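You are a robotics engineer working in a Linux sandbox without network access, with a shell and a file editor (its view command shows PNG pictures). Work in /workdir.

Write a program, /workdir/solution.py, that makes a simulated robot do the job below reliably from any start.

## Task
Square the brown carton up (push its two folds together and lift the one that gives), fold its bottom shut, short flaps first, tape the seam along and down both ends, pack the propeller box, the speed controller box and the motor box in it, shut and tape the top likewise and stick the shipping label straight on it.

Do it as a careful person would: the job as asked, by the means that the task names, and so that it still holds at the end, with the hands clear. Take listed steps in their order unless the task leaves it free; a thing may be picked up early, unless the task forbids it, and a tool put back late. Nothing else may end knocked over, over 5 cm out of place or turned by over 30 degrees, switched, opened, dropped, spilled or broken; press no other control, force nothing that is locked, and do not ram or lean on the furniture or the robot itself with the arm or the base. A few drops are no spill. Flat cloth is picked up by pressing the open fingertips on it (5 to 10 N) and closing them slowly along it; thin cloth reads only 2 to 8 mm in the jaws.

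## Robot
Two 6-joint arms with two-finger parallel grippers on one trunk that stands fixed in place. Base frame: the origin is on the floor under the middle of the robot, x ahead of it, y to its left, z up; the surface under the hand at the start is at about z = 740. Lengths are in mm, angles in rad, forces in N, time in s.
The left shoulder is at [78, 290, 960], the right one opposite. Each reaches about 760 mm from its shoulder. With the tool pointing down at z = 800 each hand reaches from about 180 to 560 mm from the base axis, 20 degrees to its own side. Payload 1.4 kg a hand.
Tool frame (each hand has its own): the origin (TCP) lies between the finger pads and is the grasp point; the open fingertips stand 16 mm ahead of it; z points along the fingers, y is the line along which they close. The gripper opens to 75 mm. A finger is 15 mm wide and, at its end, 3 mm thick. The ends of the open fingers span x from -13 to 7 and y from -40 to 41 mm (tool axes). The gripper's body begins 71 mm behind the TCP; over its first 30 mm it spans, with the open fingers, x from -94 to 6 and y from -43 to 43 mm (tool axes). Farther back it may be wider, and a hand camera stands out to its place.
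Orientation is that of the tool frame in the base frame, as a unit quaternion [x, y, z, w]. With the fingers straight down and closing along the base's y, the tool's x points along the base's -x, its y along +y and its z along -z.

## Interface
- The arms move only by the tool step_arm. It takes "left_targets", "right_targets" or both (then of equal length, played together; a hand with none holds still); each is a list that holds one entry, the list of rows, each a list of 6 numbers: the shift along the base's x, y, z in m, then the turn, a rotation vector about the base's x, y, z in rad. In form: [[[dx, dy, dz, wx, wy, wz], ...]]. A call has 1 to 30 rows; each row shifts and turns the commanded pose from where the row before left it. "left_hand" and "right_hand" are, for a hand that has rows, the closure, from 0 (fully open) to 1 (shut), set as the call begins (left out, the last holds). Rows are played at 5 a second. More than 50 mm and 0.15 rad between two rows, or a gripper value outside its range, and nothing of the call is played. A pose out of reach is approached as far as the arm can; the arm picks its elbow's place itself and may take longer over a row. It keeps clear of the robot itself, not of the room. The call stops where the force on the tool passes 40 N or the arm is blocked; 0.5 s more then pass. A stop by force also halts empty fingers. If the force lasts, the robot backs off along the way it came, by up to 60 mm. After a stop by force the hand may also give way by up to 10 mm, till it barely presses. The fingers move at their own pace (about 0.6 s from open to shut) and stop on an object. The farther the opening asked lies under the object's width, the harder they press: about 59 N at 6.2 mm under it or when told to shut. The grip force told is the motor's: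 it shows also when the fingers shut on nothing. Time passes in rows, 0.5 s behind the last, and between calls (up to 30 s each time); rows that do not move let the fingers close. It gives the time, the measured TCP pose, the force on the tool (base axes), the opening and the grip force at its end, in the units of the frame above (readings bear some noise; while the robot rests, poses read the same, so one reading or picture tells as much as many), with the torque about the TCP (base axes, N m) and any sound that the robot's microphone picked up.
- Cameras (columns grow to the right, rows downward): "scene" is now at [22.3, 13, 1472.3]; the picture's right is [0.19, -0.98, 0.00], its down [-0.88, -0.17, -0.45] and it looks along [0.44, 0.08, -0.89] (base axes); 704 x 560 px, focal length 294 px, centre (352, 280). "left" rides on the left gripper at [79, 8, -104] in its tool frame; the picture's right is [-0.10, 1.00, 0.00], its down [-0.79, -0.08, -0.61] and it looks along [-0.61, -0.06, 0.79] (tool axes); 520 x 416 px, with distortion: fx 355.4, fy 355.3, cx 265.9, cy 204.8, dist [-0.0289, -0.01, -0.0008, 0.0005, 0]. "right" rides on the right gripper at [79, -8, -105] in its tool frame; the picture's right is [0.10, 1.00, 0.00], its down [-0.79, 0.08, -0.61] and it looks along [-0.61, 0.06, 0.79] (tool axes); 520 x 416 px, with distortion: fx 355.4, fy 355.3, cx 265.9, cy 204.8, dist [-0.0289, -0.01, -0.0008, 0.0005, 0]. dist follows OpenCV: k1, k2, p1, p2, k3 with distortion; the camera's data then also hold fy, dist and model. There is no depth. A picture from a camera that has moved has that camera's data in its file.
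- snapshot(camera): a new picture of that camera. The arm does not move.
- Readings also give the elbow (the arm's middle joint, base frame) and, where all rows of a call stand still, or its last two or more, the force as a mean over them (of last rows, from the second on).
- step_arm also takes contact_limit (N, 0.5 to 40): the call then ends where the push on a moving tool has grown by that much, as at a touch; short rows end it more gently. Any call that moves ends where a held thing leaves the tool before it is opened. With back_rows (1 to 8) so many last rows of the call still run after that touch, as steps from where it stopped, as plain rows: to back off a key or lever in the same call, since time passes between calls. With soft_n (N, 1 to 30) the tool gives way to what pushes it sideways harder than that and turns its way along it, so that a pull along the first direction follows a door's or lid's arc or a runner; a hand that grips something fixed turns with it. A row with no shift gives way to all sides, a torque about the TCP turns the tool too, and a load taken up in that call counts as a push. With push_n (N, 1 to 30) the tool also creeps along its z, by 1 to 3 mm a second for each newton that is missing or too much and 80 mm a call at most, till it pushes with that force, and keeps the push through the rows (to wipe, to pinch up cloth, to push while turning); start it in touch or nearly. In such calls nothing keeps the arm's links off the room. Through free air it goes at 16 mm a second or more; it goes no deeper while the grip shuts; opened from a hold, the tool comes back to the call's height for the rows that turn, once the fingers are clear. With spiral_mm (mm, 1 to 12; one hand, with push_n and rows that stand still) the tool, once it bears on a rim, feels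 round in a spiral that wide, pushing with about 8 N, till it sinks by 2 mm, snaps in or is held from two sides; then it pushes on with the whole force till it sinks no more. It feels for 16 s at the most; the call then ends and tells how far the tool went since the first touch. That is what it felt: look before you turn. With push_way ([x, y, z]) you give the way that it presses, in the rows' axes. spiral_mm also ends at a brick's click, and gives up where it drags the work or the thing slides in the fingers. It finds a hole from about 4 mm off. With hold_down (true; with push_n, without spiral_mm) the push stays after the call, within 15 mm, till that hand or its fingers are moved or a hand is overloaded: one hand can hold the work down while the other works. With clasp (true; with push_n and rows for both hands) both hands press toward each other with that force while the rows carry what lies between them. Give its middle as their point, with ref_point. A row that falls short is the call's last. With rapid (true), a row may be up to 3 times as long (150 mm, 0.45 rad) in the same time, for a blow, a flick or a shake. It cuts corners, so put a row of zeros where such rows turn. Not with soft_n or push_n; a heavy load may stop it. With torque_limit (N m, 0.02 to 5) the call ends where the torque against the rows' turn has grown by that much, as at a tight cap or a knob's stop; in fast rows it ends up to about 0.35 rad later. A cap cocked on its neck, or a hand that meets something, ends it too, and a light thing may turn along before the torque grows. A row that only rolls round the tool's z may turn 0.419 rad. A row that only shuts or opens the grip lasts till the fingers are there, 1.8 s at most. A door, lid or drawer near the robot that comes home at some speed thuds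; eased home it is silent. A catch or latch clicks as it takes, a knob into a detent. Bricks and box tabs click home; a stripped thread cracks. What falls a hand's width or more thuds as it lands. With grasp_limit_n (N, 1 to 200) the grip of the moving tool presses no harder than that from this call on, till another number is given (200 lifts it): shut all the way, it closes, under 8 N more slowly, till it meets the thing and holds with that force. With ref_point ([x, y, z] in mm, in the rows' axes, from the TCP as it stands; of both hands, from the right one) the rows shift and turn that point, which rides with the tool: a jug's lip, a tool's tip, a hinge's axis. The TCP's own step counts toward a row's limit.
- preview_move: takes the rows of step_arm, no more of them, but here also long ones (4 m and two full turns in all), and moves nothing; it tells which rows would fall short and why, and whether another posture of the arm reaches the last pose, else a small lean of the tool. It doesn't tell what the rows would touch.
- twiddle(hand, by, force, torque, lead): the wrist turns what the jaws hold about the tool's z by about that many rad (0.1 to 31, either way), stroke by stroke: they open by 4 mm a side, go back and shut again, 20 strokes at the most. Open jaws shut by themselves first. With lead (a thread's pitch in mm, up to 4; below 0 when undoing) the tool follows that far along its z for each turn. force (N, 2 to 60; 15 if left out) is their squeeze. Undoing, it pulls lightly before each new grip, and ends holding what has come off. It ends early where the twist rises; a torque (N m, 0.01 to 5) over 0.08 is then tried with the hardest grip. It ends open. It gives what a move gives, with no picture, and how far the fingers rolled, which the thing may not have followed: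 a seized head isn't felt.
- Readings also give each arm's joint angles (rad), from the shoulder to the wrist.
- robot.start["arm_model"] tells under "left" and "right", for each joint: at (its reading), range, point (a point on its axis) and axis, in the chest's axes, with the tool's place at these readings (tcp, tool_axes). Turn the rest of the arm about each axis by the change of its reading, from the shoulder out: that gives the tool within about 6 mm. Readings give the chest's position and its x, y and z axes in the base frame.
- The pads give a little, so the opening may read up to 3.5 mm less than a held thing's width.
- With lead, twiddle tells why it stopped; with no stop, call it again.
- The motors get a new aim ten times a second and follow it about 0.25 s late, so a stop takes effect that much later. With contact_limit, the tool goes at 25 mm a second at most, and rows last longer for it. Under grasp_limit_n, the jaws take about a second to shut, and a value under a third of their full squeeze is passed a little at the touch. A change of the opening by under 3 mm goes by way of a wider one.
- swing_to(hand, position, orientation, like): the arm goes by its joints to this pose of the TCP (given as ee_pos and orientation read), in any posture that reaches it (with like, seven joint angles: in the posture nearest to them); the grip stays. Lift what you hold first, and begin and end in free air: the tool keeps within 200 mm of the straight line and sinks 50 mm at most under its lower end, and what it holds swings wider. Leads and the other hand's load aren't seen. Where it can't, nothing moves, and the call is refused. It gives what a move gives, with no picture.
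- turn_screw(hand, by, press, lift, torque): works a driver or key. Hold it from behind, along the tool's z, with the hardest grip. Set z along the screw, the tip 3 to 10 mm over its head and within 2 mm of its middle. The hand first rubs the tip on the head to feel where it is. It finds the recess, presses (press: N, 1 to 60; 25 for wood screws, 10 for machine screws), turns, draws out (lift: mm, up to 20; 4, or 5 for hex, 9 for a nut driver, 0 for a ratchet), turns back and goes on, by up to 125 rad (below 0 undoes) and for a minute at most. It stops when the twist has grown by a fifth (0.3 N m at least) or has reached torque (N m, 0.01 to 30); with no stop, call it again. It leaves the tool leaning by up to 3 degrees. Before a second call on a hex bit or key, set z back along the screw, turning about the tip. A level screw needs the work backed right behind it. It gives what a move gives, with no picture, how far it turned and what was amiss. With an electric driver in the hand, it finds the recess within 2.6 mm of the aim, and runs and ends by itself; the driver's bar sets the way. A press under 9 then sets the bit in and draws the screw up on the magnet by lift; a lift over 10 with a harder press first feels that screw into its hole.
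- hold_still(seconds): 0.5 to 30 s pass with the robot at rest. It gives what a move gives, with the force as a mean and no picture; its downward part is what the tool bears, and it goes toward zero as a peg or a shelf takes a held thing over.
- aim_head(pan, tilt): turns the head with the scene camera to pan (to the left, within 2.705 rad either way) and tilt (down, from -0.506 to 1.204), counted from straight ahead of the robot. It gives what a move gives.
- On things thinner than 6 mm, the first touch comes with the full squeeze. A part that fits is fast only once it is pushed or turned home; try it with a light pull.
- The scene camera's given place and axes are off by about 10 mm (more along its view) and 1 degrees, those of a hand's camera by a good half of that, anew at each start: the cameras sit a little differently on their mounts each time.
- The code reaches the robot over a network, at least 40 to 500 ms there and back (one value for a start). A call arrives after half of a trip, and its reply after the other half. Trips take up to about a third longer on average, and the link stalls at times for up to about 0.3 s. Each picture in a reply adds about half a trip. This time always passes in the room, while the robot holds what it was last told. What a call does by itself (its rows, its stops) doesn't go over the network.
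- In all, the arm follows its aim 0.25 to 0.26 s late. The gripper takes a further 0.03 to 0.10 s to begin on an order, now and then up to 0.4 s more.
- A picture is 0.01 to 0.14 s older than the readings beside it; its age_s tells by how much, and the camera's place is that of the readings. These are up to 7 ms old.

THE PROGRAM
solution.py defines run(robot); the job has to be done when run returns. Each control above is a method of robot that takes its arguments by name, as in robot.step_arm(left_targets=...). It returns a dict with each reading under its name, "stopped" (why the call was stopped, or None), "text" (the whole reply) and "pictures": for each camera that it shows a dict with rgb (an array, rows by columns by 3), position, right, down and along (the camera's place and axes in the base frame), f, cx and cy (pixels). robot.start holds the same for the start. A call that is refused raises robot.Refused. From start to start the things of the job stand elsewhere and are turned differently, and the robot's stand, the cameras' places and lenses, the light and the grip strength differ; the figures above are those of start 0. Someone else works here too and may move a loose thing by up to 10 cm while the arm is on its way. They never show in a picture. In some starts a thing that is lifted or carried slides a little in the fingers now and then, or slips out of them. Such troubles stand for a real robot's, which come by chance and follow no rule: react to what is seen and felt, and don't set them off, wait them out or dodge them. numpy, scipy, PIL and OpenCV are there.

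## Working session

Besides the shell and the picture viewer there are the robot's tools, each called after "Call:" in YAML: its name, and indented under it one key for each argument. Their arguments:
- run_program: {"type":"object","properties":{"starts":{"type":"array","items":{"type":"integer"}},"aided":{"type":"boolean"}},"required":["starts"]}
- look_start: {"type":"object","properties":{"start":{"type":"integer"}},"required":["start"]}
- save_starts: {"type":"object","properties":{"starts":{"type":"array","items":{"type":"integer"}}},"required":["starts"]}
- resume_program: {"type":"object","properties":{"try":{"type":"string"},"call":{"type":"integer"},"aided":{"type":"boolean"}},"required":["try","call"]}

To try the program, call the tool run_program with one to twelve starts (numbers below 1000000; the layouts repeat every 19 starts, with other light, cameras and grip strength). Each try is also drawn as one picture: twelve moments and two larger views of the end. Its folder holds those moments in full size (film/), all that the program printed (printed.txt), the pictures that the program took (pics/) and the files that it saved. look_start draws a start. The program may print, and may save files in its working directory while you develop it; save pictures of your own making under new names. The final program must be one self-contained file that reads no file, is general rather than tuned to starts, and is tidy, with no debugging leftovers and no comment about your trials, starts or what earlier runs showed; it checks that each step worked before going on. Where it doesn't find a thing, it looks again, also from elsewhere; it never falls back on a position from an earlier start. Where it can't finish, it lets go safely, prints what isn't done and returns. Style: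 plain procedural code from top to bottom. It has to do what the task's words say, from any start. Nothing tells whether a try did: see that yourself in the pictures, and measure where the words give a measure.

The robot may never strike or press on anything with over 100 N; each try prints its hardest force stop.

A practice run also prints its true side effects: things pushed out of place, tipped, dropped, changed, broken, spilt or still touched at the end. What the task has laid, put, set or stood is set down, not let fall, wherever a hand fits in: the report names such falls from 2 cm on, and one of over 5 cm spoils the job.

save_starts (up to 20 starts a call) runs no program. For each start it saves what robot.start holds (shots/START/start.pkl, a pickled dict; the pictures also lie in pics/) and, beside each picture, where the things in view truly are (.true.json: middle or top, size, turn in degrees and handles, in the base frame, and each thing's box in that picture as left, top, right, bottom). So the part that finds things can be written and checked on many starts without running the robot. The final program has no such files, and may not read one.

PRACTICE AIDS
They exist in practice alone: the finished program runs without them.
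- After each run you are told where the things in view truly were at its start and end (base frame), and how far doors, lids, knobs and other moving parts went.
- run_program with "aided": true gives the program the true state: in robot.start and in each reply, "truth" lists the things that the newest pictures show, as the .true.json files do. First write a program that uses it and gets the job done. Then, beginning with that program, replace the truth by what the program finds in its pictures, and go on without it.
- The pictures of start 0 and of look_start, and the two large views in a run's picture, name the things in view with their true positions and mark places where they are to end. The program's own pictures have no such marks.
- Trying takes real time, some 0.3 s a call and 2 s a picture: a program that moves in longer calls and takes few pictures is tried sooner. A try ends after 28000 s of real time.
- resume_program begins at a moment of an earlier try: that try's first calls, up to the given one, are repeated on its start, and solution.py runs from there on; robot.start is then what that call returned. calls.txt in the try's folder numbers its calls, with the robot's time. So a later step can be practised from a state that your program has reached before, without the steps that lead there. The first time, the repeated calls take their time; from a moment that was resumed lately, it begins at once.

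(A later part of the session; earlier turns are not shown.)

```bash
cd /workdir && ls src dev && wc -c src/*.py && cat src/a_geometry.py src/b_things.py src/c_arms.py
```

```text
dev:
at.py
b.sh
build.sh
cal042.pkl
cal1.py
cal2.py
cal3.py
ck.py
crop.py
dall.sh
devcal.py
dry.py
dry2.py
dry3.py
e1.py
e10.py
e11.py
e12.py
e13.py
e14.py
e15.py
e16.py
e17.py
e18.py
e19.py
e2.py
e20.py
e21.py
e22.py
e23.py
e24.py
e25.py
e3.py
e4.py
e5.py
e6.py
e7.py
e8.py
e9.py
edge.py
emap.py
f.sh
fq.py
kin.py
last.sh
layouts.pkl
layouts.py
lib0.py
lib1.py
lib2.py
maps.py
mk.sh
mont.py
off.py
overlay.py
s2.sh
s3.sh
shape.py
sph.py
sub.py
sum.sh
top.py
viz.py
x1.py
x2.py
x3.py
zoom.py

src:
a_geometry.py
b_things.py
c_arms.py
d_motion.py
e_vision.py
f_finding.py
g_looking.py
h_planning.py
i_handling.py
j_carton.py
k_taping.py
z_run.py
  3497 src/a_geometry.py
  4935 src/b_things.py
  8266 src/c_arms.py
 11073 src/d_motion.py
 13649 src/e_vision.py
  5800 src/f_finding.py
  3666 src/g_looking.py
  5012 src/h_planning.py
  8250 src/i_handling.py
 17930 src/j_carton.py
 17014 src/k_taping.py
  3700 src/z_run.py
102792 total
"""Sets up, packs, tapes and labels the brown carton with two arms.

The carton is squared lying on its side, stood on its head to have its bottom shut and taped,
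turned upright, packed, shut, taped and labelled. Lengths are in mm, forces in N, joint angles
in rad and all other angles in degrees.
"""
from collections import namedtuple
from types import SimpleNamespace

import cv2
import numpy as np
from numpy.linalg import norm
from scipy.optimize import least_squares
from scipy.spatial.transform import Rotation

DEG = np.pi / 180
ZERO = np.zeros(3)
AHEAD, LEFT, UP = np.eye(3)
TABLE = 740.0

# What is known as the job goes on: the robot, its last readings, and where the things are.
world = SimpleNamespace()


class Trouble(Exception):
    """A step did not go as it should."""


# ------------------------------------------------------------------ geometry

def spin(axis, angle):
    """Rotation matrices about a base axis, for angles in rad of any shape."""
    i, j = (axis + 1) % 3, (axis + 2) % 3
    R = np.zeros(np.shape(angle) + (3, 3))
    R[..., axis, axis] = 1
    R[..., i, i] = R[..., j, j] = np.cos(angle)
    R[..., j, i] = np.sin(angle)
    R[..., i, j] = -R[..., j, i]
    return R


def Rx(angle):
    return spin(0, angle * DEG)


def Ry(angle):
    return spin(1, angle * DEG)


def Rz(angle):
    return spin(2, angle * DEG)


def sin(angle):
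    return np.sin(angle * DEG)


def cos(angle):
    return np.cos(angle * DEG)


def wrap(angle, period=360):
    return (angle + period / 2) % period - period / 2


def rotvec(R):
    return Rotation.from_matrix(R).as_rotvec()


def rotmat(w):
    return Rotation.from_rotvec(w).as_matrix()


def apply(R, v):
    return (R @ np.asarray(v, float)[..., None])[..., 0]


def inverse(R):
    return np.swapaxes(R, -1, -2)


def unit(v):
    return v / norm(v, axis=-1, keepdims=True)


def grid(*axes):
    return np.stack(np.meshgrid(*axes, indexing='ij'), -1).reshape(-1, len(axes)).astype(float)


CUBE = grid((0, 1), (0, 1), (0, 1))


def slab(corner, a, b, c):
    """The eight corners of a box, from one corner and its three edges."""
    return np.asarray(corner, float) + CUBE @ np.array([a, b, c], float)


def block(xs, ys, zs):
    return grid(xs, ys, zs)


def disc(centre, radius, zs):
    angles = np.arange(0, 360, 15)
    return np.array([(centre[0] + radius * cos(a), centre[1] + radius * sin(a), z)
                     for z in zs for a in angles])


def at_place(points, place):
    """Points moved from a thing's own frame to its place (x, y, yaw) on the table."""
    place = np.asarray(place, float)
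    return apply(Rz(place[..., 2]), points) + place * [1, 1, 0]


def from_place(points, place):
    """Points on the table, in the own frame of a thing at a place."""
    return apply(Rz(-place[..., 2]), points - place * [1, 1, 0])


def gaps(spheres, solids):
    """The least distance of each sphere (..., 4) from the boxes (n, 8, 3)."""
    edges = solids[:, [4, 2, 1]] - solids[:, :1]
    axes = unit(edges)
    local = (spheres[..., :3] @ axes.reshape(-1, 3).T).reshape(spheres.shape[:-1] + (-1, 3))
    d = np.abs(local - apply(axes, solids.mean(1))) - norm(edges, axis=2) / 2
    return (norm(np.maximum(d, 0), axis=-1) + np.minimum(d.max(-1), 0)).min(-1) - spheres[..., 3]


def sphere_gap(a, b):
    """The least distance between two sets of spheres."""
    d = norm(a[..., :, None, :3] - b[..., None, :, :3], axis=-1)
    return (d - a[..., :, None, 3] - b[..., None, :, 3]).min((-1, -2))


# ------------------------------------------------------------------ the things

LENGTH, WIDTH, CARD, FLAP = 210.0, 140.0, 3.6, 70.7
HINGE = (48.0, 44.0, 48.0, 44.0)   # half the height of the front, right, back and left wall
FLAT, INVERTED, LYING, UPRIGHT = range(4)   # quarter turns away from the robot

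# wall: the angle between a long and a short wall. flaps: bottom four, then top four; 90 is shut.
Carton = namedtuple('Carton', 'place turns wall flaps')

BOXES = {'propeller box': (140.0, 44.0, 28.0),
         'speed controller box': (78.0, 50.0, 26.0),
         'motor box': (56.0, 56.0, 42.0)}
BOX_COLOURS = dict(zip(BOXES, ('orange', 'green', 'blue')))
BOX_MASS, BOX_SQUEEZE = 0.08, 20

# The tape gun in its own frame, as it lies on its side with the handle behind.
GUN_HEIGHT = TABLE + 29
GUN_ROLLER = np.array([143.0, -50.0, 0.0])
GUN_HANDLE, GUN_MASS, GUN_MIDDLE = 23.0, 0.45, np.array([20.0, 0.0, 0.0])
GUN_SOLIDS = np.array([block((-152, -16), (-28, -5), (-29, 16)),
                       block((-16, 94), (-46, 64), (-29, 25)),
                       block((94, 155), (-62, -10), (-29, 25))])
GUN_SPHERES = np.array([(39 + 30 * cos(a), 9 + 30 * sin(a), 0, 30) for a in range(0, 360, 60)]
                       + [(143, -50, z, 14) for z in (-14, 14)]
                       + [(110, -30, z, 18) for z in (-10, 10)]
                       + [(x, -16.5, 0, 17) for x in range(-140, -20, 25)], float)

# The feeder in its own frame, with the label standing out toward the robot.
FEEDER = block((-53, 57), (-59, 59), (TABLE, TABLE + 75))
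LABEL_END = np.array([-83.0, 0.0, TABLE + 75])
LABEL = block((-83, 17), (-30, 30), (TABLE + 75, TABLE + 75.2))

# The leaflet leans back from the middle of its lower edge.
LEAFLET_SLOPE = np.array([0.589, 0.0, 0.808])
LEAFLET = slab((0, -210, TABLE), 328 * LEAFLET_SLOPE, 420 * LEFT, (8.1, 0, -5.9))
DRAWINGS = [slab(TABLE * UP + (up - 27) * LEAFLET_SLOPE + (left - width / 2) * LEFT,
                 54 * LEAFLET_SLOPE, width * LEFT, ZERO)
            for left, up, width in ((-102, 44, 100), (100, 47, 80), (150, 133, 62), (49, 135, 78),
                                    (-53, 127, 64), (150, 215, 54), (47, 222, 54), (-55, 226, 48),
                                    (-157, 227, 60))]

# The robot's own base plate and camera post, and the side wall of the room.
FIXTURES = np.array([block((-70, 156), (-403, 403), (875, 893)),
                     block((-60, 20), (-40, 40), (890, 1500)),
                     block((-300, 900), (520, 540), (0, 1600))])
TABLE_TOP = block((150, 1000), (-950, 550), (TABLE - 40, TABLE))[None]


def carton_slabs(carton):
    """The carton's four walls and eight flaps as it rests on the table."""
    side = WIDTH * np.array([0, -cos(carton.wall), sin(carton.wall)])
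    corners = np.cumsum([LENGTH / 2 * LEFT - side / 2, -LENGTH * LEFT, side, LENGTH * LEFT, -side], 0)
    slabs = np.zeros((12, 8, 3))
    for k in range(4):
        start, run = corners[k], corners[k + 1] - corners[k]
        along = unit(run)
        out = np.array([0, -along[2], along[1]])
        slabs[k] = slab(start - HINGE[k] * AHEAD, run, 2 * HINGE[k] * AHEAD, CARD * out)
        for index, end in ((k, -AHEAD), (k + 4, AHEAD)):
            angle = carton.flaps[index]
            face = out * cos(angle) + end * sin(angle)
            slabs[4 + index] = slab(start + CARD * along + HINGE[k] * end + CARD / 2 * (out - face),
                                    run - 2 * CARD * along, FLAP * (end * cos(angle) - out * sin(angle)),
                                    CARD * face)
    slabs = slabs @ Ry(90 * carton.turns).T
    slabs[..., 2] += TABLE - slabs[..., 2].min()
    return at_place(slabs, carton.place)


def with_flaps(carton, indices, angle):
    flaps = np.array(carton.flaps, float)
    flaps[list(indices)] = angle
    return carton._replace(flaps=flaps)


def box_solid(name, place):
    length, width, height = BOXES[name]
    return at_place(block((-length / 2, length / 2), (-width / 2, width / 2),
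                          (TABLE, TABLE + height)), place)


def solids_of(name, place):
    if name in BOXES:
        return box_solid(name, place)[None]
    if name == 'tape gun':
        return at_place(GUN_SOLIDS + GUN_HEIGHT * UP, place)
    if name == 'label feeder':
        return at_place(np.array([FEEDER, LABEL]), place)
    return at_place(LEAFLET[None], place)


def obstacles(*without):
    """Everything that stands on the table, and the fixtures, as boxes."""
    solids = [FIXTURES] + [solids_of(name, place) for name, place in world.places.items()
                           if name not in without]
    if world.carton and 'carton' not in without:
        solids += [carton_slabs(carton) for carton in [world.carton] + world.maybe]
    return np.concatenate(solids)


def loose_things():
    """The things on the table that may be put aside."""
    return [name for name in (*BOXES, 'tape gun') if name in world.places]


# ------------------------------------------------------------------ the arms

HANDS = ('left', 'right')
OTHER = {'left': 'right', 'right': 'left'}
SIDE = {'left': -1, 'right': 1}
SHOULDER = {hand: np.array([60.0, -300.0 * SIDE[hand], 960.0]) for hand in HANDS}
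UPPER_ARM, FOREARM, ELBOW_BEND, WRIST = 264.0, 252.2, 0.2402, 74.0
TOOL = np.array([44.0, 0.0, 166.3])
LOWEST = np.array([-2.583, -1.535, 0.035, -1.535, 0.035, -2.059])
HIGHEST = np.array([3.019, 2.059, 3.054, 1.535, 3.106, 2.059])
STIFFNESS = np.array([80.0, 80.0, 80.0, 10.0, 10.0, 10.0])   # N m per rad
BACKLASH = np.array([.12, .05, .03, .04, .05, .04]) * DEG
FRICTION = np.array([.28, .2, .35, .66, .73, .56]) * DEG + BACKLASH   # the lag that it causes
LOAD_FRICTION = np.array([0, .12, .09, 0, 0, 0]) * DEG   # more of that lag for each N m
MOST_TRIM = np.array([1, 1.5, 1.5, 3, 3, 3]) * DEG
DOWN = np.diag([-1.0, 1.0, -1.0])
TIP = np.array([-0.5, 0.0, 16.0])
HEEL = np.array([-8.0, 0.0, 16.0])   # the corner of the fingertips that does not slip

# The spread of each arm's errors: joint zeros, give under load, camera mount, shoulder mount.
ARM_ERRORS = np.r_[np.array([1, 1, 1, 2, 1.5, 2]) * DEG, 0, .002, .002, .012, .02, 0,
                   5, 4, 7, [.5 * DEG] * 3, [4] * 3, [DEG] * 3]

# What a hand holds, in the tool's frame.
Cargo = namedtuple('Cargo', 'name width mass middle spheres')
NOTHING = Cargo(None, 0.0, 0.0, ZERO, np.zeros((0, 4)))

# A point of the tool is to be at p with the tool turned to R, pushing with force.
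Goal = namedtuple('Goal', 'p R point jaws force cargo squeeze', defaults=(ZERO, 0.0, ZERO, NOTHING, 200))


def tool(yaw, pitch=0, lean=0, roll=0):
    """Fingers down, then pitched to point toward yaw and leant to point to the left of it."""
    return Rz(yaw) @ Ry(-pitch) @ Rx(lean) @ Rz(roll) @ DOWN


def shifted(goal, by=ZERO, **changes):
    return goal._replace(p=goal.p + by, **changes)


def backed(goal, distance, up=0, **changes):
    return shifted(goal, up * UP - distance * goal.R[:, 2], force=ZERO, **changes)


def placed(goal, place):
    """A goal moved from a thing's own frame to its place, or to many places."""
    R = Rz(place[..., 2])
    return goal._replace(p=at_place(goal.p, place), R=R @ goal.R, force=apply(R, goal.force))


def tip_depth(R, direction):
    """How far the corners of the shut fingertips stand out from their middle in a direction."""
    return np.abs(direction @ R) @ [7.5, 3, 0]


def chain(hand, q):
    """The tool's pose, and a point on each joint's axis with that axis, for joints (..., 6)."""
    s = SIDE[hand]
    base = spin(2, s * q[..., 0])
    link = [(base @ spin(1, a))[..., 2] for a in (q[..., 1], q[..., 1] + q[..., 2] - ELBOW_BEND)]
    wrist = base @ spin(1, q[..., 1:4].sum(-1))
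    R = wrist @ spin(0, s * (q[..., 4] - np.pi / 2)) @ spin(2, s * q[..., 5])
    none = 0 * link[0]
    points = np.cumsum(np.stack([none + SHOULDER[hand], 20 * base[..., 0], UPPER_ARM * link[0],
                                 FOREARM * link[1], WRIST * wrist[..., 2], none], -2), -2)
    axes = np.stack([none + s * UP] + [base[..., 1]] * 3 + [s * wrist[..., 0], s * R[..., 2]], -2)
    return points[..., 5, :] + R @ TOOL, R, points, axes


def joint_margin(q):
    return np.minimum(q - LOWEST, HIGHEST - q).min(-1)


def inverse_chain(hand, p, R):
    """The joints for a pose of the tool, and how far they are from their limits."""
    s = SIDE[hand]
    w = p - R @ TOOL - SHOULDER[hand]
    azimuth = np.arctan2(w[..., 1], w[..., 0])
    M = spin(2, -azimuth) @ R
    pitch = (np.arctan2(M[..., 0, 2], M[..., 2, 2]) + 0.6) % (2 * np.pi) - 0.6
    out = np.hypot(w[..., 0], w[..., 1]) - 20 - WRIST * np.sin(pitch)
    up = w[..., 2] - WRIST * np.cos(pitch)
    span = np.hypot(out, up)
    elbow = np.arccos(np.clip((span ** 2 - UPPER_ARM ** 2 - FOREARM ** 2)
                              / (2 * UPPER_ARM * FOREARM), -1, 1))
    lift = np.arctan2(out, up) - np.arctan2(FOREARM * np.sin(elbow),
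                                            UPPER_ARM + FOREARM * np.cos(elbow))
    q = np.stack([s * azimuth, lift, elbow + ELBOW_BEND, pitch - lift - elbow - ELBOW_BEND,
                  np.pi / 2 - s * np.arcsin(np.clip(M[..., 1, 2], -1, 1)),
                  s * np.arctan2(M[..., 1, 0], M[..., 1, 1])], -1)
    return q, np.minimum(joint_margin(q), (UPPER_ARM + FOREARM - span) / 150)


def torques(links, where, force):
    """The joint torques (N m) of a force that acts at a place."""
    points, axes = links[2:]
    moments = np.cross(where[..., None, :] - points, np.asarray(force)[..., None, :])
    return (moments * axes).sum(-1) / 1000


def outer_torques(links, goal):
    """The joint torques that carry a goal's cargo and push with its force."""
    p, R = links[:2]
    return (torques(links, p + R @ goal.cargo.middle, 9.81 * goal.cargo.mass * UP)
            + torques(links, p + R @ goal.point, goal.force))


def weight_torques(links):
    """The joint torques that carry the arm itself."""
    p, R, points, axes = links
    middles = [points[..., i:i + 2, :].mean(-2) for i in (1, 2, 3, 4)]
    middles.append(points[..., 5, :] + 70 * R[..., 2])
    return sum(torques(links, middle, 9.81 * mass * UP) * (np.arange(6) < i + 2)
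               for i, (middle, mass) in enumerate(zip(middles, (1.24, .85, .46, .35, .75))))


def true_pose(hand, q, load, errors):
    """Where the tool truly is when the joints read q and bear the torques load."""
    p, R = chain(hand, q + errors[:6] - errors[6:12] * load)[:2]
    tilt = rotmat(errors[21:24])
    return apply(tilt, p - SHOULDER[hand]) + SHOULDER[hand] + errors[18:21], tilt @ R


def joint_load(hand, q, goal):
    links = chain(hand, q)
    return weight_torques(links) + outer_torques(links, goal)


def tool_pose(hand, q, goal):
    return true_pose(hand, q, joint_load(hand, q, goal), world.arms[hand].errors)


def solve(hand, goal):
    """The joint readings at which the tool truly meets a goal, and their margin."""
    p = aim_p = goal.p - apply(goal.R, goal.point)
    aim_R = goal.R
    for _ in range(2):
        q = inverse_chain(hand, aim_p, aim_R)[0]
        got_p, got_R = tool_pose(hand, q, goal)
        aim_p, aim_R = aim_p + p - got_p, goal.R @ inverse(got_R) @ aim_R
    return inverse_chain(hand, aim_p, aim_R)


def hand_spheres(hand, jaws):
    """The gripper with its camera as spheres in the tool's frame, the fingertips first."""
    finger = [(-.5, 2, 10, 7), (-5, 4, -8, 11), (-10, 7, -28, 17), (-18, 12, -50, 22),
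              (-65, 12, -64, 20)]
    camera = -8 * SIDE[hand]
    return np.array([(x, s * (y + jaws / 2), z, r) for x, y, z, r in finger for s in (1, -1)]
                    + [(x, y, -82, 26) for x in (-18, -70) for y in (-21, 21)]
                    + [(-44, 0, z, 32) for z in (-110, -140, -170)]
                    + [(x, camera, -126, 8) for x in (0, 20, 40, 60)] + [(86, camera, -113, 19)])


def arm_spheres(hand, q, jaws, cargo=NOTHING):
    """The whole arm as spheres (..., n, 4): gripper, cargo, wrist, forearm and upper arm."""
    p, R, points, axes = chain(hand, q + world.arms[hand].errors[:6])
    points, axes = np.moveaxis(points, -2, 0), np.moveaxis(axes, -2, 0)
    carried = np.vstack([hand_spheres(hand, jaws), cargo.spheres])
    along = (points[3] - points[2]) / FOREARM
    knee = points[2] + 60 * (along * np.sin(ELBOW_BEND) + np.cross(along, axes[2]) * np.cos(ELBOW_BEND))
    rods = [(points[4], points[4] - 65 * SIDE[hand] * axes[4], 3, 36),
            (points[3] - 15 * axes[3], points[3] + 15 * axes[3], 2, 38), (points[3], knee, 7, 40),
            (points[2] - 25 * axes[2], points[2] + 25 * axes[2], 2, 42), (points[2], points[1], 6, 42)]
    centres = np.concatenate([p[..., None, :] + carried[:, :3] @ inverse(R)]
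                             + [np.linspace(a, b, n, axis=-2) for a, b, n, r in rods], -2)
    radii = np.concatenate([carried[:, 3]] + [[r] * n for a, b, n, r in rods])
    return np.concatenate([centres, np.broadcast_to(radii[:, None], centres.shape[:-1] + (1,))], -1)


def clearance(spheres, solids):
    """How far an arm is from the boxes and from its own upper arm."""
    return np.minimum(gaps(spheres[..., :-3, :], solids).min(-1),
                      sphere_gap(spheres[..., :-20, :], spheres[..., -6:, :]) - 10)
```

```bash
cd /workdir && cat src/d_motion.py src/h_planning.py
```

```text
# ------------------------------------------------------------------ moving

def readings(hand):
    angles = np.array(world.reply[hand + '_joint angles'], float)[[0, 1, 3, 4, 5, 6]]
    return angles - BACKLASH * world.arms[hand].drift


def opening(hand):
    return world.reply[hand + '_width']


def measured(hand):
    """The hand's last goal, moved to where the hand has really got to."""
    goal = world.arms[hand].goal
    p, R = tool_pose(hand, readings(hand), goal)
    return goal._replace(p=p + R @ goal.point, R=R)


def adopt(hand):
    """Take where the hand is as its goal, with no push."""
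    arm = world.arms[hand]
    arm.trim, arm.wanted = np.zeros(6), readings(hand)
    arm.goal = arm.goal._replace(force=ZERO)
    arm.goal = measured(hand)


def spheres_now(hand):
    return arm_spheres(hand, readings(hand), opening(hand), world.arms[hand].goal.cargo)


def motor_aims(hand, path, goal):
    """Aims for the soft joints that make up for their friction, the cargo and the wanted push."""
    arm = world.arms[hand]
    aims = path + arm.trim + outer_torques(chain(hand, path), goal) / STIFFNESS
    for aim, q, load in zip(aims, path, joint_load(hand, path, goal)):
        arm.drift = np.clip(arm.drift + (q - arm.wanted) / (0.25 * DEG), -1, 1)
        arm.wanted = q
        aim += (FRICTION + LOAD_FRICTION * np.abs(load)) * arm.drift
    return np.clip(aims, LOWEST + 0.01, HIGHEST - 0.01)


def resample(path, counts):
    """Divide each step of a path into so many parts."""
    return np.vstack([path[:1]] + [np.linspace(a, b, n + 1)[1:]
                                   for a, b, n in zip(path, path[1:], counts)])


def rows_of(hand, path):
    p, R = chain(hand, path)[:2]
    return np.c_[np.diff(p, axis=0) / 1000, rotvec(R[1:] @ inverse(R[:-1]))]


def rows_needed(hand, path, step, turn):
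    rows = rows_of(hand, path)
    return np.maximum(norm(rows[:, :3], axis=1) * 1000 / step, norm(rows[:, 3:], axis=1) / turn)


def play(paths, goals, rest):
    """Run the arms together through joints and forces (n, 9), to end at their goals."""
    count = max(len(path) for path in paths.values()) + rest
    aims, grips = {}, {}
    for hand, path in paths.items():
        arm = world.arms[hand]
        path = path[np.minimum(np.arange(count), len(path) - 1)]
        pushing = goals[hand]._replace(force=path[:, 6:])
        aims[hand] = np.vstack([arm.sent, motor_aims(hand, path[:, :6], pushing)])
        if goals[hand].jaws != arm.goal.jaws:
            grips[hand + '_hand'] = float(np.clip(1 - goals[hand].jaws / 75, 0, 1))
            grips['grasp_limit_n'] = min(goals[hand].squeeze for hand in paths)
        arm.goal = goals[hand]
    parts = np.max([rows_needed(hand, aims[hand], 45, 0.135) for hand in aims], 0).astype(int) + 1
    aims = {hand: resample(aims[hand], parts) for hand in aims}
    for first in range(0, parts.sum(), 30):
        targets = {}
        for hand, path in aims.items():
            targets[hand + '_targets'] = [rows_of(hand, path[first:first + 31]).tolist()]
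            world.arms[hand].sent = path[first:first + 31][-1]
        world.reply = world.robot.step_arm(**targets, **grips)
        world.heard += (world.reply.get('heard') or '').split(', ')
        grips = {}
        if world.reply['stopped']:
            for hand in HANDS:
                adopt(hand)
                world.arms[hand].sent = readings(hand)
            raise Trouble(world.reply['stopped'])
        for hand in aims:
            if any(key.startswith(hand + ' hand out of reach') for key in world.reply):
                adopt(hand)
                raise Trouble('the %s hand could not follow its way' % hand)


def move(step=10, turn=6, rest=1, **ways):
    """Move the hands in straight lines, side by side, through a goal or a list of goals each."""
    ways = {hand: way if isinstance(way, list) else [way] for hand, way in ways.items()}
    last = {hand: world.arms[hand].goal for hand in ways}
    paths = {hand: [np.r_[world.arms[hand].wanted, last[hand].force]] for hand in ways}
    for k in range(max(len(way) for way in ways.values())):
        legs, count = {}, 1
        for hand, way in ways.items():
            a, b = last[hand], way[min(k, len(way) - 1)]
            a, w = shifted(a, a.R @ (b.point - a.point)), rotvec(b.R @ a.R.T)
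            count = max(count, norm(b.p - a.p) / step, norm(w) / (turn * DEG), norm(b.force - a.force) / 2)
            legs[hand], last[hand] = (a, b, w), b
        t = np.linspace(0, 1, int(np.ceil(count)) + 1)[1:, None]
        for hand, (a, b, w) in legs.items():
            line = b._replace(p=a.p + t * (b.p - a.p), R=rotmat(t * w) @ a.R,
                              force=a.force + t * (b.force - a.force))
            q, margin = solve(hand, line)
            if margin.min() < -0.04:
                raise Trouble('the %s hand cannot reach there' % hand)
            paths[hand] += list(np.c_[q, line.force])
    paths = {hand: np.array(path) for hand, path in paths.items()}
    swing = np.max([np.abs(np.diff(path[:, :6], axis=0)).max(1) for path in paths.values()], 0)
    parts = (swing / (1.3 * turn * DEG)).astype(int) + 1
    play({hand: resample(path, parts)[1:] for hand, path in paths.items()}, last, rest)


def settle(*hands, within=2.0):
    """Trim the aims of hands that are free until they are truly at their goals."""
    for _ in range(4):
        off = [hand for hand in hands if norm(measured(hand).p - world.arms[hand].goal.p) > within]
        if not off:
            return
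        for hand in off:
            arm = world.arms[hand]
            error = arm.wanted - readings(hand)
            error *= np.abs(error) > np.array([.08, .08, .08, .15, .15, .3]) * DEG
            onward = error * arm.drift >= 0.75 * np.abs(error)
            arm.trim = np.clip(arm.trim + np.where(onward, 1, 0.7) * error, -MOST_TRIM, MOST_TRIM)
            arm.drift = np.where(onward, arm.drift, 0.8 * np.sign(error))
        move(rest=2, **{hand: world.arms[hand].goal for hand in off})


def wait(seconds):
    world.reply = world.robot.hold_still(seconds=seconds)


def grip(hand, jaws, squeeze=200):
    move(rest=4 if squeeze == 200 else 7, **{hand: world.arms[hand].goal._replace(jaws=jaws, squeeze=squeeze)})


def free_way(hand, start, end, jaws, other, solids):
    """Joints from start to end that keep clear of the boxes and of the other arm's spheres."""
    def room(q):
        spheres = arm_spheres(hand, q, jaws, world.arms[hand].goal.cargo)
        return np.minimum(clearance(spheres, solids), sphere_gap(spheres, other) - 20)

    def line(*stops):
        stops = np.array(stops)
        return resample(stops, (np.abs(np.diff(stops, axis=0)).max(1) / 0.06).astype(int) + 1)

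    def is_free(path):
        need = 30
        for q, there in ((start, room_at_ends[0]), (end, room_at_ends[1])):
            need = np.minimum(need, there - 3 + 25 * np.abs(path - q).max(1))
        return (room(path) >= need).all()

    room_at_ends = room(np.array([start, end]))
    if is_free(line(start, end)):
        return line(start, end)
    random = np.random.default_rng(0)
    raised = np.array([0, -0.15, -0.15, 0.15, 0, 0])
    for spread in (0.5, 1, 1.5, 2, 3, 4):
        vias = np.array([start, end]) + spread * (raised + random.normal(0, 0.15, (120, 2, 6)))
        vias += random.uniform(0, 0.5, (120, 2, 1)) * np.array([end - start, start - end])
        vias = np.clip(vias, LOWEST + 0.1, HIGHEST - 0.1)
        paths = [line(start, *via, end) for via in vias[room(vias).min(1) > 25]]
        for path in sorted(paths, key=len)[:40]:
            if is_free(path):
                return path
    raise Trouble('the %s arm has no free way' % hand)


def travel(rest=2, **goals):
    """Bring the hands through free air to their goals, together where that is safe."""
    solids = np.concatenate([obstacles(), TABLE_TOP])
    ends, jaws, paths = {}, {}, {}
    for hand, goal in goals.items():
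        ends[hand], margin = solve(hand, goal)
        if margin < 0:
            raise Trouble('the %s hand cannot reach there' % hand)
        jaws[hand] = max(goal.jaws, opening(hand))

    def spheres(hand, q):
        return arm_spheres(hand, q, jaws[hand], goals[hand].cargo)

    def follow(paths):
        for hand, path in paths.items():
            arm = world.arms[hand]
            arm.trim = np.zeros(6)
            pace = 0.7 if arm.goal.cargo.name else 1.0
            rows = np.r_[0, np.cumsum(rows_needed(hand, path, 42 * pace, 0.125 * pace) + 1e-6)]
            t = np.linspace(0, 1, int(rows[-1]) + 3)[1:]
            eased = rows[-1] * np.interp(t, [0, t[0], 1 - t[0], 1], [0, t[0] / 2, 1 - t[0] / 2, 1])
            paths[hand] = np.array([np.interp(eased, rows, joint) for joint in path.T]).T
        count = max(len(path) for path in paths.values())
        return {hand: path[np.minimum(np.arange(count), len(path) - 1)] for hand, path in paths.items()}

    def run(paths):
        play({hand: np.c_[path, np.zeros((len(path), 3))] for hand, path in paths.items()}, goals, rest)

    order = sorted(goals, key=lambda hand: -sphere_gap(spheres(hand, ends[hand]), spheres_now(OTHER[hand])))
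    other = spheres_now(OTHER[order[0]])
    for hand in order:
        paths[hand] = free_way(hand, world.arms[hand].wanted, ends[hand], jaws[hand], other, solids)
        other = spheres(hand, ends[hand])
    paths = follow(paths)
    if len(paths) == 2:
        apart = sphere_gap(*[spheres(hand, path) for hand, path in paths.items()])
        if apart.min() < min(50, apart[0] - 3, apart[-1] - 3):
            for hand in order:
                run({hand: paths[hand]})
            return
    run(paths)


def park(**azimuths):
    """Draw the hands in to their own shoulders, turned outward, for the head to see the table."""
    goals = {}
    for hand, azimuth in (azimuths or {'left': 5, 'right': 30}).items():
        yaw, goal = -SIDE[hand] * azimuth, world.arms[hand].goal
        p = SHOULDER[hand] + Rz(yaw) @ [270, 0, 40]
        if norm(p - goal.p) > 1:
            goals[hand] = goal._replace(p=p, R=tool(yaw, 15), point=ZERO, force=ZERO)
    if goals:
        travel(**goals)


def renew_aim(hand):
    """Tell the robot the hand's aim outright, as steps add up wrongly after a stop."""
    p, R = chain(hand, world.arms[hand].sent)[:2]
    world.reply = world.robot.swing_to(hand=hand, position=p.tolist(), like=world.reply[hand + '_joint angles'],
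                                       orientation=Rotation.from_matrix(R).as_quat().tolist())


def start_arms(robot):
    world.robot, world.reply, world.heard, world.arms = robot, robot.start, [], {}
    for hand in HANDS:
        arm = world.arms[hand] = SimpleNamespace(errors=np.zeros(24), drift=np.zeros(6))
        p, R = chain(hand, readings(hand))[:2]
        camera = robot.start['pictures'][hand]
        axes = np.array([camera[key] for key in ('right', 'down', 'along')], float).T
        arm.goal, arm.mount = Goal(p, R, jaws=75.0), (R.T @ (camera['position'] - p), R.T @ axes)
        arm.sent = readings(hand)
        adopt(hand)



# ------------------------------------------------------------------ planning
#
# A pose is a dict with a goal for one hand or both, given about a thing's place. It may also hold
# the 'body' that the hands move, the 'walls' that a hand reaches in between, the 'share' of the way
# to that place at which it is taken, and an 'offset' of the thing from that place.
# A job is a list of parts; each part is a dict of the styles it can be done in, with their poses.
# Ease is 1 where there is fair room for the joints and round the arms, and 0 where there is none.

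# The places of the carton at which the arms may be able to do each of its jobs.
SQUARING_PLACES = grid(range(335, 471, 15), range(-335, -154, 20), range(-20, 5, 6))
TURNING_PLACES = grid(range(375, 481, 15), range(-255, -79, 25), range(-26, -1, 6))
FOLDING_PLACES = grid(range(335, 426, 15), range(-250, -89, 20), range(-10, 7, 4))
PACKING_PLACES = grid(range(350, 411, 15), range(-250, -169, 20), range(-10, 7, 4))
TAPING_PLACES = grid(range(395, 471, 15), range(-250, -89, 20), range(32, 53, 4))


def body_of(solids):
    """Boxes as a cloud of small spheres."""
    edges = solids[:, [4, 2, 1]] - solids[:, :1]
    points = (solids[:, :1] + grid(np.linspace(0, 1, 5), (0, 1), (0, 1)) @ edges).reshape(-1, 3)
    return np.c_[points, np.zeros(len(points))]


def carton_body(carton, shift=ZERO):
    return body_of(carton_slabs(carton._replace(place=ZERO)) + shift)[::2]


def stance(pose, places):
    """For each place, the ease of a pose for the arms alone, and all that it fills as spheres."""
    easy, arms, aimed = np.full(len(places), 2.0), [], []
    for hand in HANDS:
        if hand in pose:
            goal = placed(pose[hand], places)
            q, margin = solve(hand, goal)
            aims = q + outer_torques(chain(hand, q), goal) / STIFFNESS
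            arms.append(arm_spheres(hand, q, goal.jaws, goal.cargo))
            aimed.append(arm_spheres(hand, aims, goal.jaws) if goal.force.any() else arms[-1])
            easy = np.min([easy, margin / 0.12, (joint_margin(aims) + 0.04) / 0.12,
                           clearance(aimed[-1], FIXTURES) / 20], 0)
            if 'walls' in pose:
                wrist = arms[-1][:, -20:]
                wrist = np.dstack([from_place(wrist[..., :3], places[:, None]), wrist[..., 3]])
                easy = np.minimum(easy, gaps(wrist, pose['walls']).min(-1) / 10 + 0.2)
    if len(arms) == 2:
        easy = np.minimum(easy, np.minimum(sphere_gap(*arms), sphere_gap(*aimed)) / 20)
    if 'body' in pose:
        arms.append(np.insert(at_place(pose['body'][:, :3], places[:, None]), 3, 0, axis=-1))
    return easy, np.concatenate(arms, -2)


def on_the_way(pose, places, start):
    places = places if start is None else start + pose.get('share', 1) * (places - start)
    return places + apply(Rz(places[:, 2]), pose.get('offset', ZERO))


def ease(poses, places, solids, movable=(), start=None, slack=0):
    """The ease of going through some poses, for each place. Movable things only lessen it."""
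    easy = np.full(len(places), 2.0)
    for pose in poses:
        live = np.flatnonzero(easy > 0)
        if len(live):
            own, spheres = stance(pose, on_the_way(pose, places[live], start))
            easy[live] = np.minimum(easy[live], own)
            live, spheres = live[own > 0], spheres[own > 0]
        if len(live):
            easy[live] = np.minimum(easy[live], (gaps(spheres, solids).min(-1) + slack) / 20)
            if len(movable):
                easy[live] = np.minimum(easy[live], np.maximum(gaps(spheres, movable).min(-1) / 15, 0.9))
    return easy


def rate(job, places, start=None):
    """The ease of each part of a job on the carton, by style and place."""
    solids = obstacles('carton', *loose_things())
    movable = np.array([solid for name in loose_things() for solid in solids_of(name, world.places[name])])
    return [np.array([ease(poses, places, solids, movable, start) for poses in part.values()])
            for part in job]


def job_ease(job, places, start=None):
    return np.min([ratings.max(0) for ratings in rate(job, places, start)], 0)


def choose(places, easy):
    """The place that is easiest along with those round it, as the carton may land off; and its ease."""
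    nearness = np.exp(-(((places[:, None] - places) / [22, 28, 7]) ** 2).sum(-1))
    easy = np.clip(easy, 0, 1)
    best = (easy + 2 * nearness @ easy / nearness.sum(1).max()).argmax()
    return places[best], easy[best]


def room_of(poses, place, start=None):
    return np.vstack([stance(pose, on_the_way(pose, place[None], start))[1][0] for pose in poses])


def best_styles(job, place, start=None):
    """The style in which each part of a job is best done at a place, and the room that it takes."""
    styles = [list(part)[np.minimum(ratings, 1.05).argmax()]
              for part, ratings in zip(job, rate(job, place[None], start))]
    return styles, np.vstack([room_of(part[style], place, start) for part, style in zip(job, styles)])
```

```bash
cd /workdir && cat src/i_handling.py src/z_run.py
```

```text
# ------------------------------------------------------------------ picking and putting

def gun_grasp(pitch, roll):
    """The open fingers astride the handle, as near to the roll as their backs allow."""
    return Goal(np.array([-38 if roll else -54, -16.5, GUN_HEIGHT + 2]), tool(0, pitch, 0, roll), jaws=48.0)


def box_grasp(name, yaw, pitch, ahead=0, depth=18):
    """The open fingers astride a box, with the camera toward yaw and the tips so far ahead."""
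    width, height = BOXES[name][1:]
    return Goal(Rz(yaw) @ [ahead, 0, TABLE + height - depth], tool(yaw, pitch, 0, 180), TIP,
                min(width + 20, 75.0), squeeze=BOX_SQUEEZE)


def holding(name, grasp):
    """A grasp, in the thing's own frame, shut on that thing."""
    tcp = grasp.p - grasp.R @ grasp.point
    if name in BOXES:
        spheres = body_of(solids_of(name, ZERO))
        width, mass, middle = BOXES[name][1], BOX_MASS, spheres[:, :3].mean(0)
    else:
        spheres = GUN_SPHERES + [0, 0, GUN_HEIGHT, 0]
        width, mass, middle = GUN_HANDLE, GUN_MASS, GUN_MIDDLE + GUN_HEIGHT * UP
    spheres = np.c_[(spheres[:, :3] - tcp) @ grasp.R, spheres[:, 3]]
    return grasp._replace(jaws=0.0, cargo=Cargo(name, width, mass, (middle - tcp) @ grasp.R, spheres))


def box_yaws(name):
    return range(0, 360, 90 if BOXES[name][0] == BOXES[name][1] else 180)


def grasp_ease(name, hand, grasp, places):
    """The ease of taking a thing from each of some places, or of putting it there."""
    lifted = shifted(holding(name, grasp), 60 * UP, jaws=grasp.jaws)
    poses = [{hand: goal} for goal in (grasp, backed(grasp, 75), lifted)]
    return ease(poses, places, obstacles(name), slack=4)


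def holds(hand, cargo):
    return abs(opening(hand) + 1.5 - cargo.width) < 4.5


def check_hold(hand):
    cargo = world.arms[hand].goal.cargo
    if not holds(hand, cargo):
        raise Trouble('the %s is not in the hand' % cargo.name)


def come_over(name, hand, grasp):
    """Bring the open hand over a thing, following it if it has been moved; gives its place."""
    period = np.array([2000, 2000, 360 // len(box_yaws(name)) if name in BOXES else 360])
    for _ in range(3):
        place = world.places[name]
        travel(rest=3, **{hand: backed(placed(grasp, place), 75)})
        seen = find(take(hand), name, place, least=0.3)
        if seen is None:
            break
        seen = place + wrap(seen - place, period)
        if not has_moved(seen, place):
            return seen if name in BOXES else place
        world.places[name] = seen
        if grasp_ease(name, hand, grasp, seen[None])[0] < 0.2:
            break
    raise Trouble('the %s is not where it was seen' % name)


def pick(name, hand, grasp):
    place = come_over(name, hand, grasp)
    world.homes.setdefault(name, place)
    goal = placed(grasp, place)
    move(rest=2, **{hand: goal})
    settle(hand)
    if norm(measured(hand).p - goal.p) > 6:
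        raise Trouble('the fingers do not get round the ' + name)
    grip(hand, 0.0, grasp.squeeze)
    held = placed(holding(name, grasp), place)
    if not holds(hand, held.cargo):
        grip(hand, grasp.jaws)
        raise Trouble('the fingers have missed the ' + name)
    world.arms[hand].taken = grasp, world.places.pop(name)
    move(**{hand: [held, shifted(held, 60 * UP)]})
    check_hold(hand)


def let_go(hand, goal, jaws):
    """Lower the cargo the last bit to a goal, until it rests, and open the fingers."""
    move(rest=2, **{hand: shifted(goal, 8 * UP)})
    settle(hand, within=3)
    check_hold(hand)
    move(step=4, **{hand: shifted(goal, force=-UP)})
    move(rest=2, **{hand: goal._replace(cargo=NOTHING)})
    grip(hand, jaws, goal.squeeze)


def put(name, hand, grasp, place):
    goal = placed(holding(name, grasp), place)
    travel(**{hand: shifted(goal, 60 * UP)})
    let_go(hand, goal, grasp.jaws)
    world.places[name] = place
    move(step=15, **{hand: backed(world.arms[hand].goal, 75)})


def spots_for(name):
    """The free places on the table that a thing could be put in."""
    if name in BOXES:
        spots = grid(range(220, 600, 25), range(-300, 300, 25), range(-180, 180, 20))
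    else:
        spots = grid(range(300, 600, 25), range(-720, -400, 25), range(-30, 91, 10))
    points = at_place(body_of(solids_of(name, ZERO))[:, :3], spots[:, None])
    spheres = np.insert(points, 3, 0, axis=-1)
    low, high = points.min(1), points.max(1)
    free = (low[:, 0] > world.front) & (high[:, 1] < 310) & (low[:, 1] > world.right)
    return spots[free][gaps(spheres[free], obstacles(name)).min(-1) > 25]


def relocate(name, spots, worth):
    """Move a thing to one of some spots: one that is easy and worth much, and near if possible."""
    seek(name)
    place, best = world.places[name], (0,)
    if name in BOXES:
        grasps = [box_grasp(name, yaw, pitch, ahead) for ahead in (0, 20 - BOXES[name][0] / 2)
                  for yaw in box_yaws(name) for pitch in (0, -15, 15, -30, 30)]
    else:
        grasps = [gun_grasp(pitch, roll) for pitch in (0, 15, 30, 45) for roll in (0, 180)]
    good = np.flatnonzero(worth > 0)
    good = good[np.argsort(norm(spots[good] - place, axis=1) / 2000 - worth[good])[:400]]
    spots, worth = spots[good], worth[good] * (1 - norm(spots[good] - place, axis=1) / 3000)
    for hand in HANDS:
        for grasp in grasps:
            first = grasp_ease(name, hand, grasp, place[None])[0]
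            if first > 0.2 and len(spots):
                score = min(first, 1.2) * np.minimum(grasp_ease(name, hand, grasp, spots) - 0.2, 0.9) * worth
                if score.max() > best[0]:
                    best = score.max(), hand, grasp, spots[score.argmax()]
    if not best[0]:
        return False
    hand, grasp, spot = best[1:]
    pick(name, hand, grasp)
    put(name, hand, grasp, spot)
    return True


def out_of(room, name, spots):
    """For each spot, 1 if a thing there is well out of some room, down to 0 if it is in the way."""
    low = room[room[:, 2] - room[:, 3] < TABLE + 90]
    distances = np.array([gaps(low, solids_of(name, spot)).min(initial=200) for spot in spots])
    return np.clip((distances - 18) / 25, 0, 1)


def put_aside(name, room):
    """Move a thing out of some room; the gun goes where it can be taken up for taping."""
    spots = spots_for(name)
    worth = out_of(room, name, spots) * (0.3 + 0.7 * out_of(world.room, name, spots))
    if name not in BOXES:
        worth *= np.clip(grasp_ease(name, 'right', TAPING_GRASP, spots) - 0.6, 0, 0.6)
    return relocate(name, spots, worth)


def apart(room, name):
    return gaps(room, solids_of(name, world.places[name])).min()


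def make_room(room):
    """Put aside a thing that lies in some room, or one that hems it in; tell whether one was moved."""
    blocking = [name for name in loose_things() if apart(room, name) < 12]
    if any(put_aside(name, room) for name in blocking):
        return True
    for name in blocking:
        if apart(room, name) < 0:
            around = body_of(solids_of(name, world.places[name])) + [0, 0, 0, 60]
            if any(put_aside(other, np.vstack([room, around])) for other in loose_things()
                   if other != name and apart(around, other) < 12):
                return True
            raise Trouble('the %s is in the way' % name)
    return False


def withdraw():
    """Let go of the work, draw the hands back, and put what they hold where it was taken from."""
    for hand in HANDS:
        adopt(hand)
        goal = world.arms[hand].goal
        if goal.cargo.mass and not holds(hand, goal.cargo):
            world.places[goal.cargo.name] = np.r_[goal.p[:2], 0]
            goal = goal._replace(cargo=NOTHING)
        if not goal.cargo.name:
            move(rest=4, **{hand: goal._replace(jaws=min(opening(hand) + 12, 75.0))})
        goal = world.arms[hand].goal
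        ways = [backed(goal, back, up) for back, up in ((50, 20), (25, 50), (0, 50), (20, 0), (0, 0))]
        move(**{hand: next(way for way in ways if solve(hand, way)[1] > 0 or way is ways[-1])})
    park()
    for hand in HANDS:
        renew_aim(hand)
    for hand, arm in world.arms.items():
        if arm.goal.cargo.mass:
            put(arm.goal.cargo.name, hand, *arm.taken)
            park()


# ------------------------------------------------------------------ the job

def plan_room():
    """The room that all the jobs on the carton take, each at its best place."""
    tubes = [Carton(ZERO, turns, 90.0, np.repeat([90.0 * (turns > INVERTED), 0], 4)) for turns in range(4)]
    jobs = [(squaring(world.carton), SQUARING_PLACES)] + [(turning(tube), TURNING_PLACES) for tube in tubes[:3]]
    for tube in tubes[INVERTED], tubes[UPRIGHT]:
        sliding = carrying(with_flaps(tube, range(4), 90))
        jobs += [(taping(tube) + sliding, TAPING_PLACES),
                 (short_folding(tube) + long_folding(tube) + sliding, FOLDING_PLACES)]
    places = [choose(places, job_ease(job, places))[0] for job, places in jobs]
    rooms = [best_styles(job, place)[1] for (job, _), place in zip(jobs, places)]
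    rooms.append(best_styles(carrying(world.carton), places[0], world.carton.place)[1])
    rooms.append(body_of(carton_slabs(tubes[UPRIGHT]._replace(place=places[-1]))) + [0, 0, 0, 65])
    return np.vstack(rooms)


def clear_table():
    """Put aside what lies in the room that the job takes."""
    world.room = plan_room()
    for name in loose_things():
        if apart(world.room, name) < 12:
            put_aside(name, world.room)
    survey()


def invert():
    turn_to(INVERTED, lambda carton: short_folding(carton) + long_folding(carton), FOLDING_PLACES)


def set_upright():
    turn_to(UPRIGHT, lambda carton: packing(carton) + short_folding(carton), FOLDING_PLACES)


def put_gun_back():
    """Lay the gun where it was found, with the carton out of its way."""
    home = world.homes['tape gun']
    if gaps(body_of(carton_slabs(world.carton)), solids_of('tape gun', home)).min() < 25:
        carry(carrying, TURNING_PLACES + 40 * LEFT)
    seek('tape gun')
    if has_moved(world.places['tape gun'], home):
        relocate('tape gun', home[None], np.ones(1))
        seek('tape gun')
    off = world.places['tape gun'] - home
    if norm(off[:2]) > 30 or abs(wrap(off[2])) > 18:
        raise Trouble('the tape gun is not back in its place')


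STEPS = (('find the things', take_stock),
         ('make room', clear_table),
         ('square the carton up', square_up),
         ('stand it on its head', invert),
         ('fold the short bottom flaps', fold_short_flaps),
         ('fold the long bottom flaps', bend_long_flaps),
         ('tape the bottom', tape_seam),
         ('turn it upright', set_upright),
         ('pack the boxes', pack),
         ('fold the short top flaps', fold_short_flaps),
         ('fold the long top flaps', bend_long_flaps),
         ('tape the top', tape_seam),
         ('take the label', take_label),
         ('lay the label on the top', lay_label),
         ('press the label down', press_label),
         ('put the tape gun back', put_gun_back))


def attempt(name, step):
    """Do a step; after a trouble, draw back, look again and go on from what is seen."""
    for tries in range(5):
        try:
            if tries:
                withdraw()
                if step != take_stock:
                    survey()
            step()
            return True
        except (Trouble, world.robot.Refused) as trouble:
            print('%s: %s' % (name, trouble))
    return False


def start(robot):
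    world.places, world.homes, world.carton, world.maybe = {}, {}, None, []
    world.head_errors, world.packed, world.taped, world.label_grasp = np.zeros(6), [], set(), None
    start_arms(robot)


def run(robot):
    start(robot)
    for k, (name, step) in enumerate(STEPS):
        if not attempt(name, step):
            print('Not done: ' + ', '.join(name for name, _ in STEPS[k:]))
            break
    withdraw()
```

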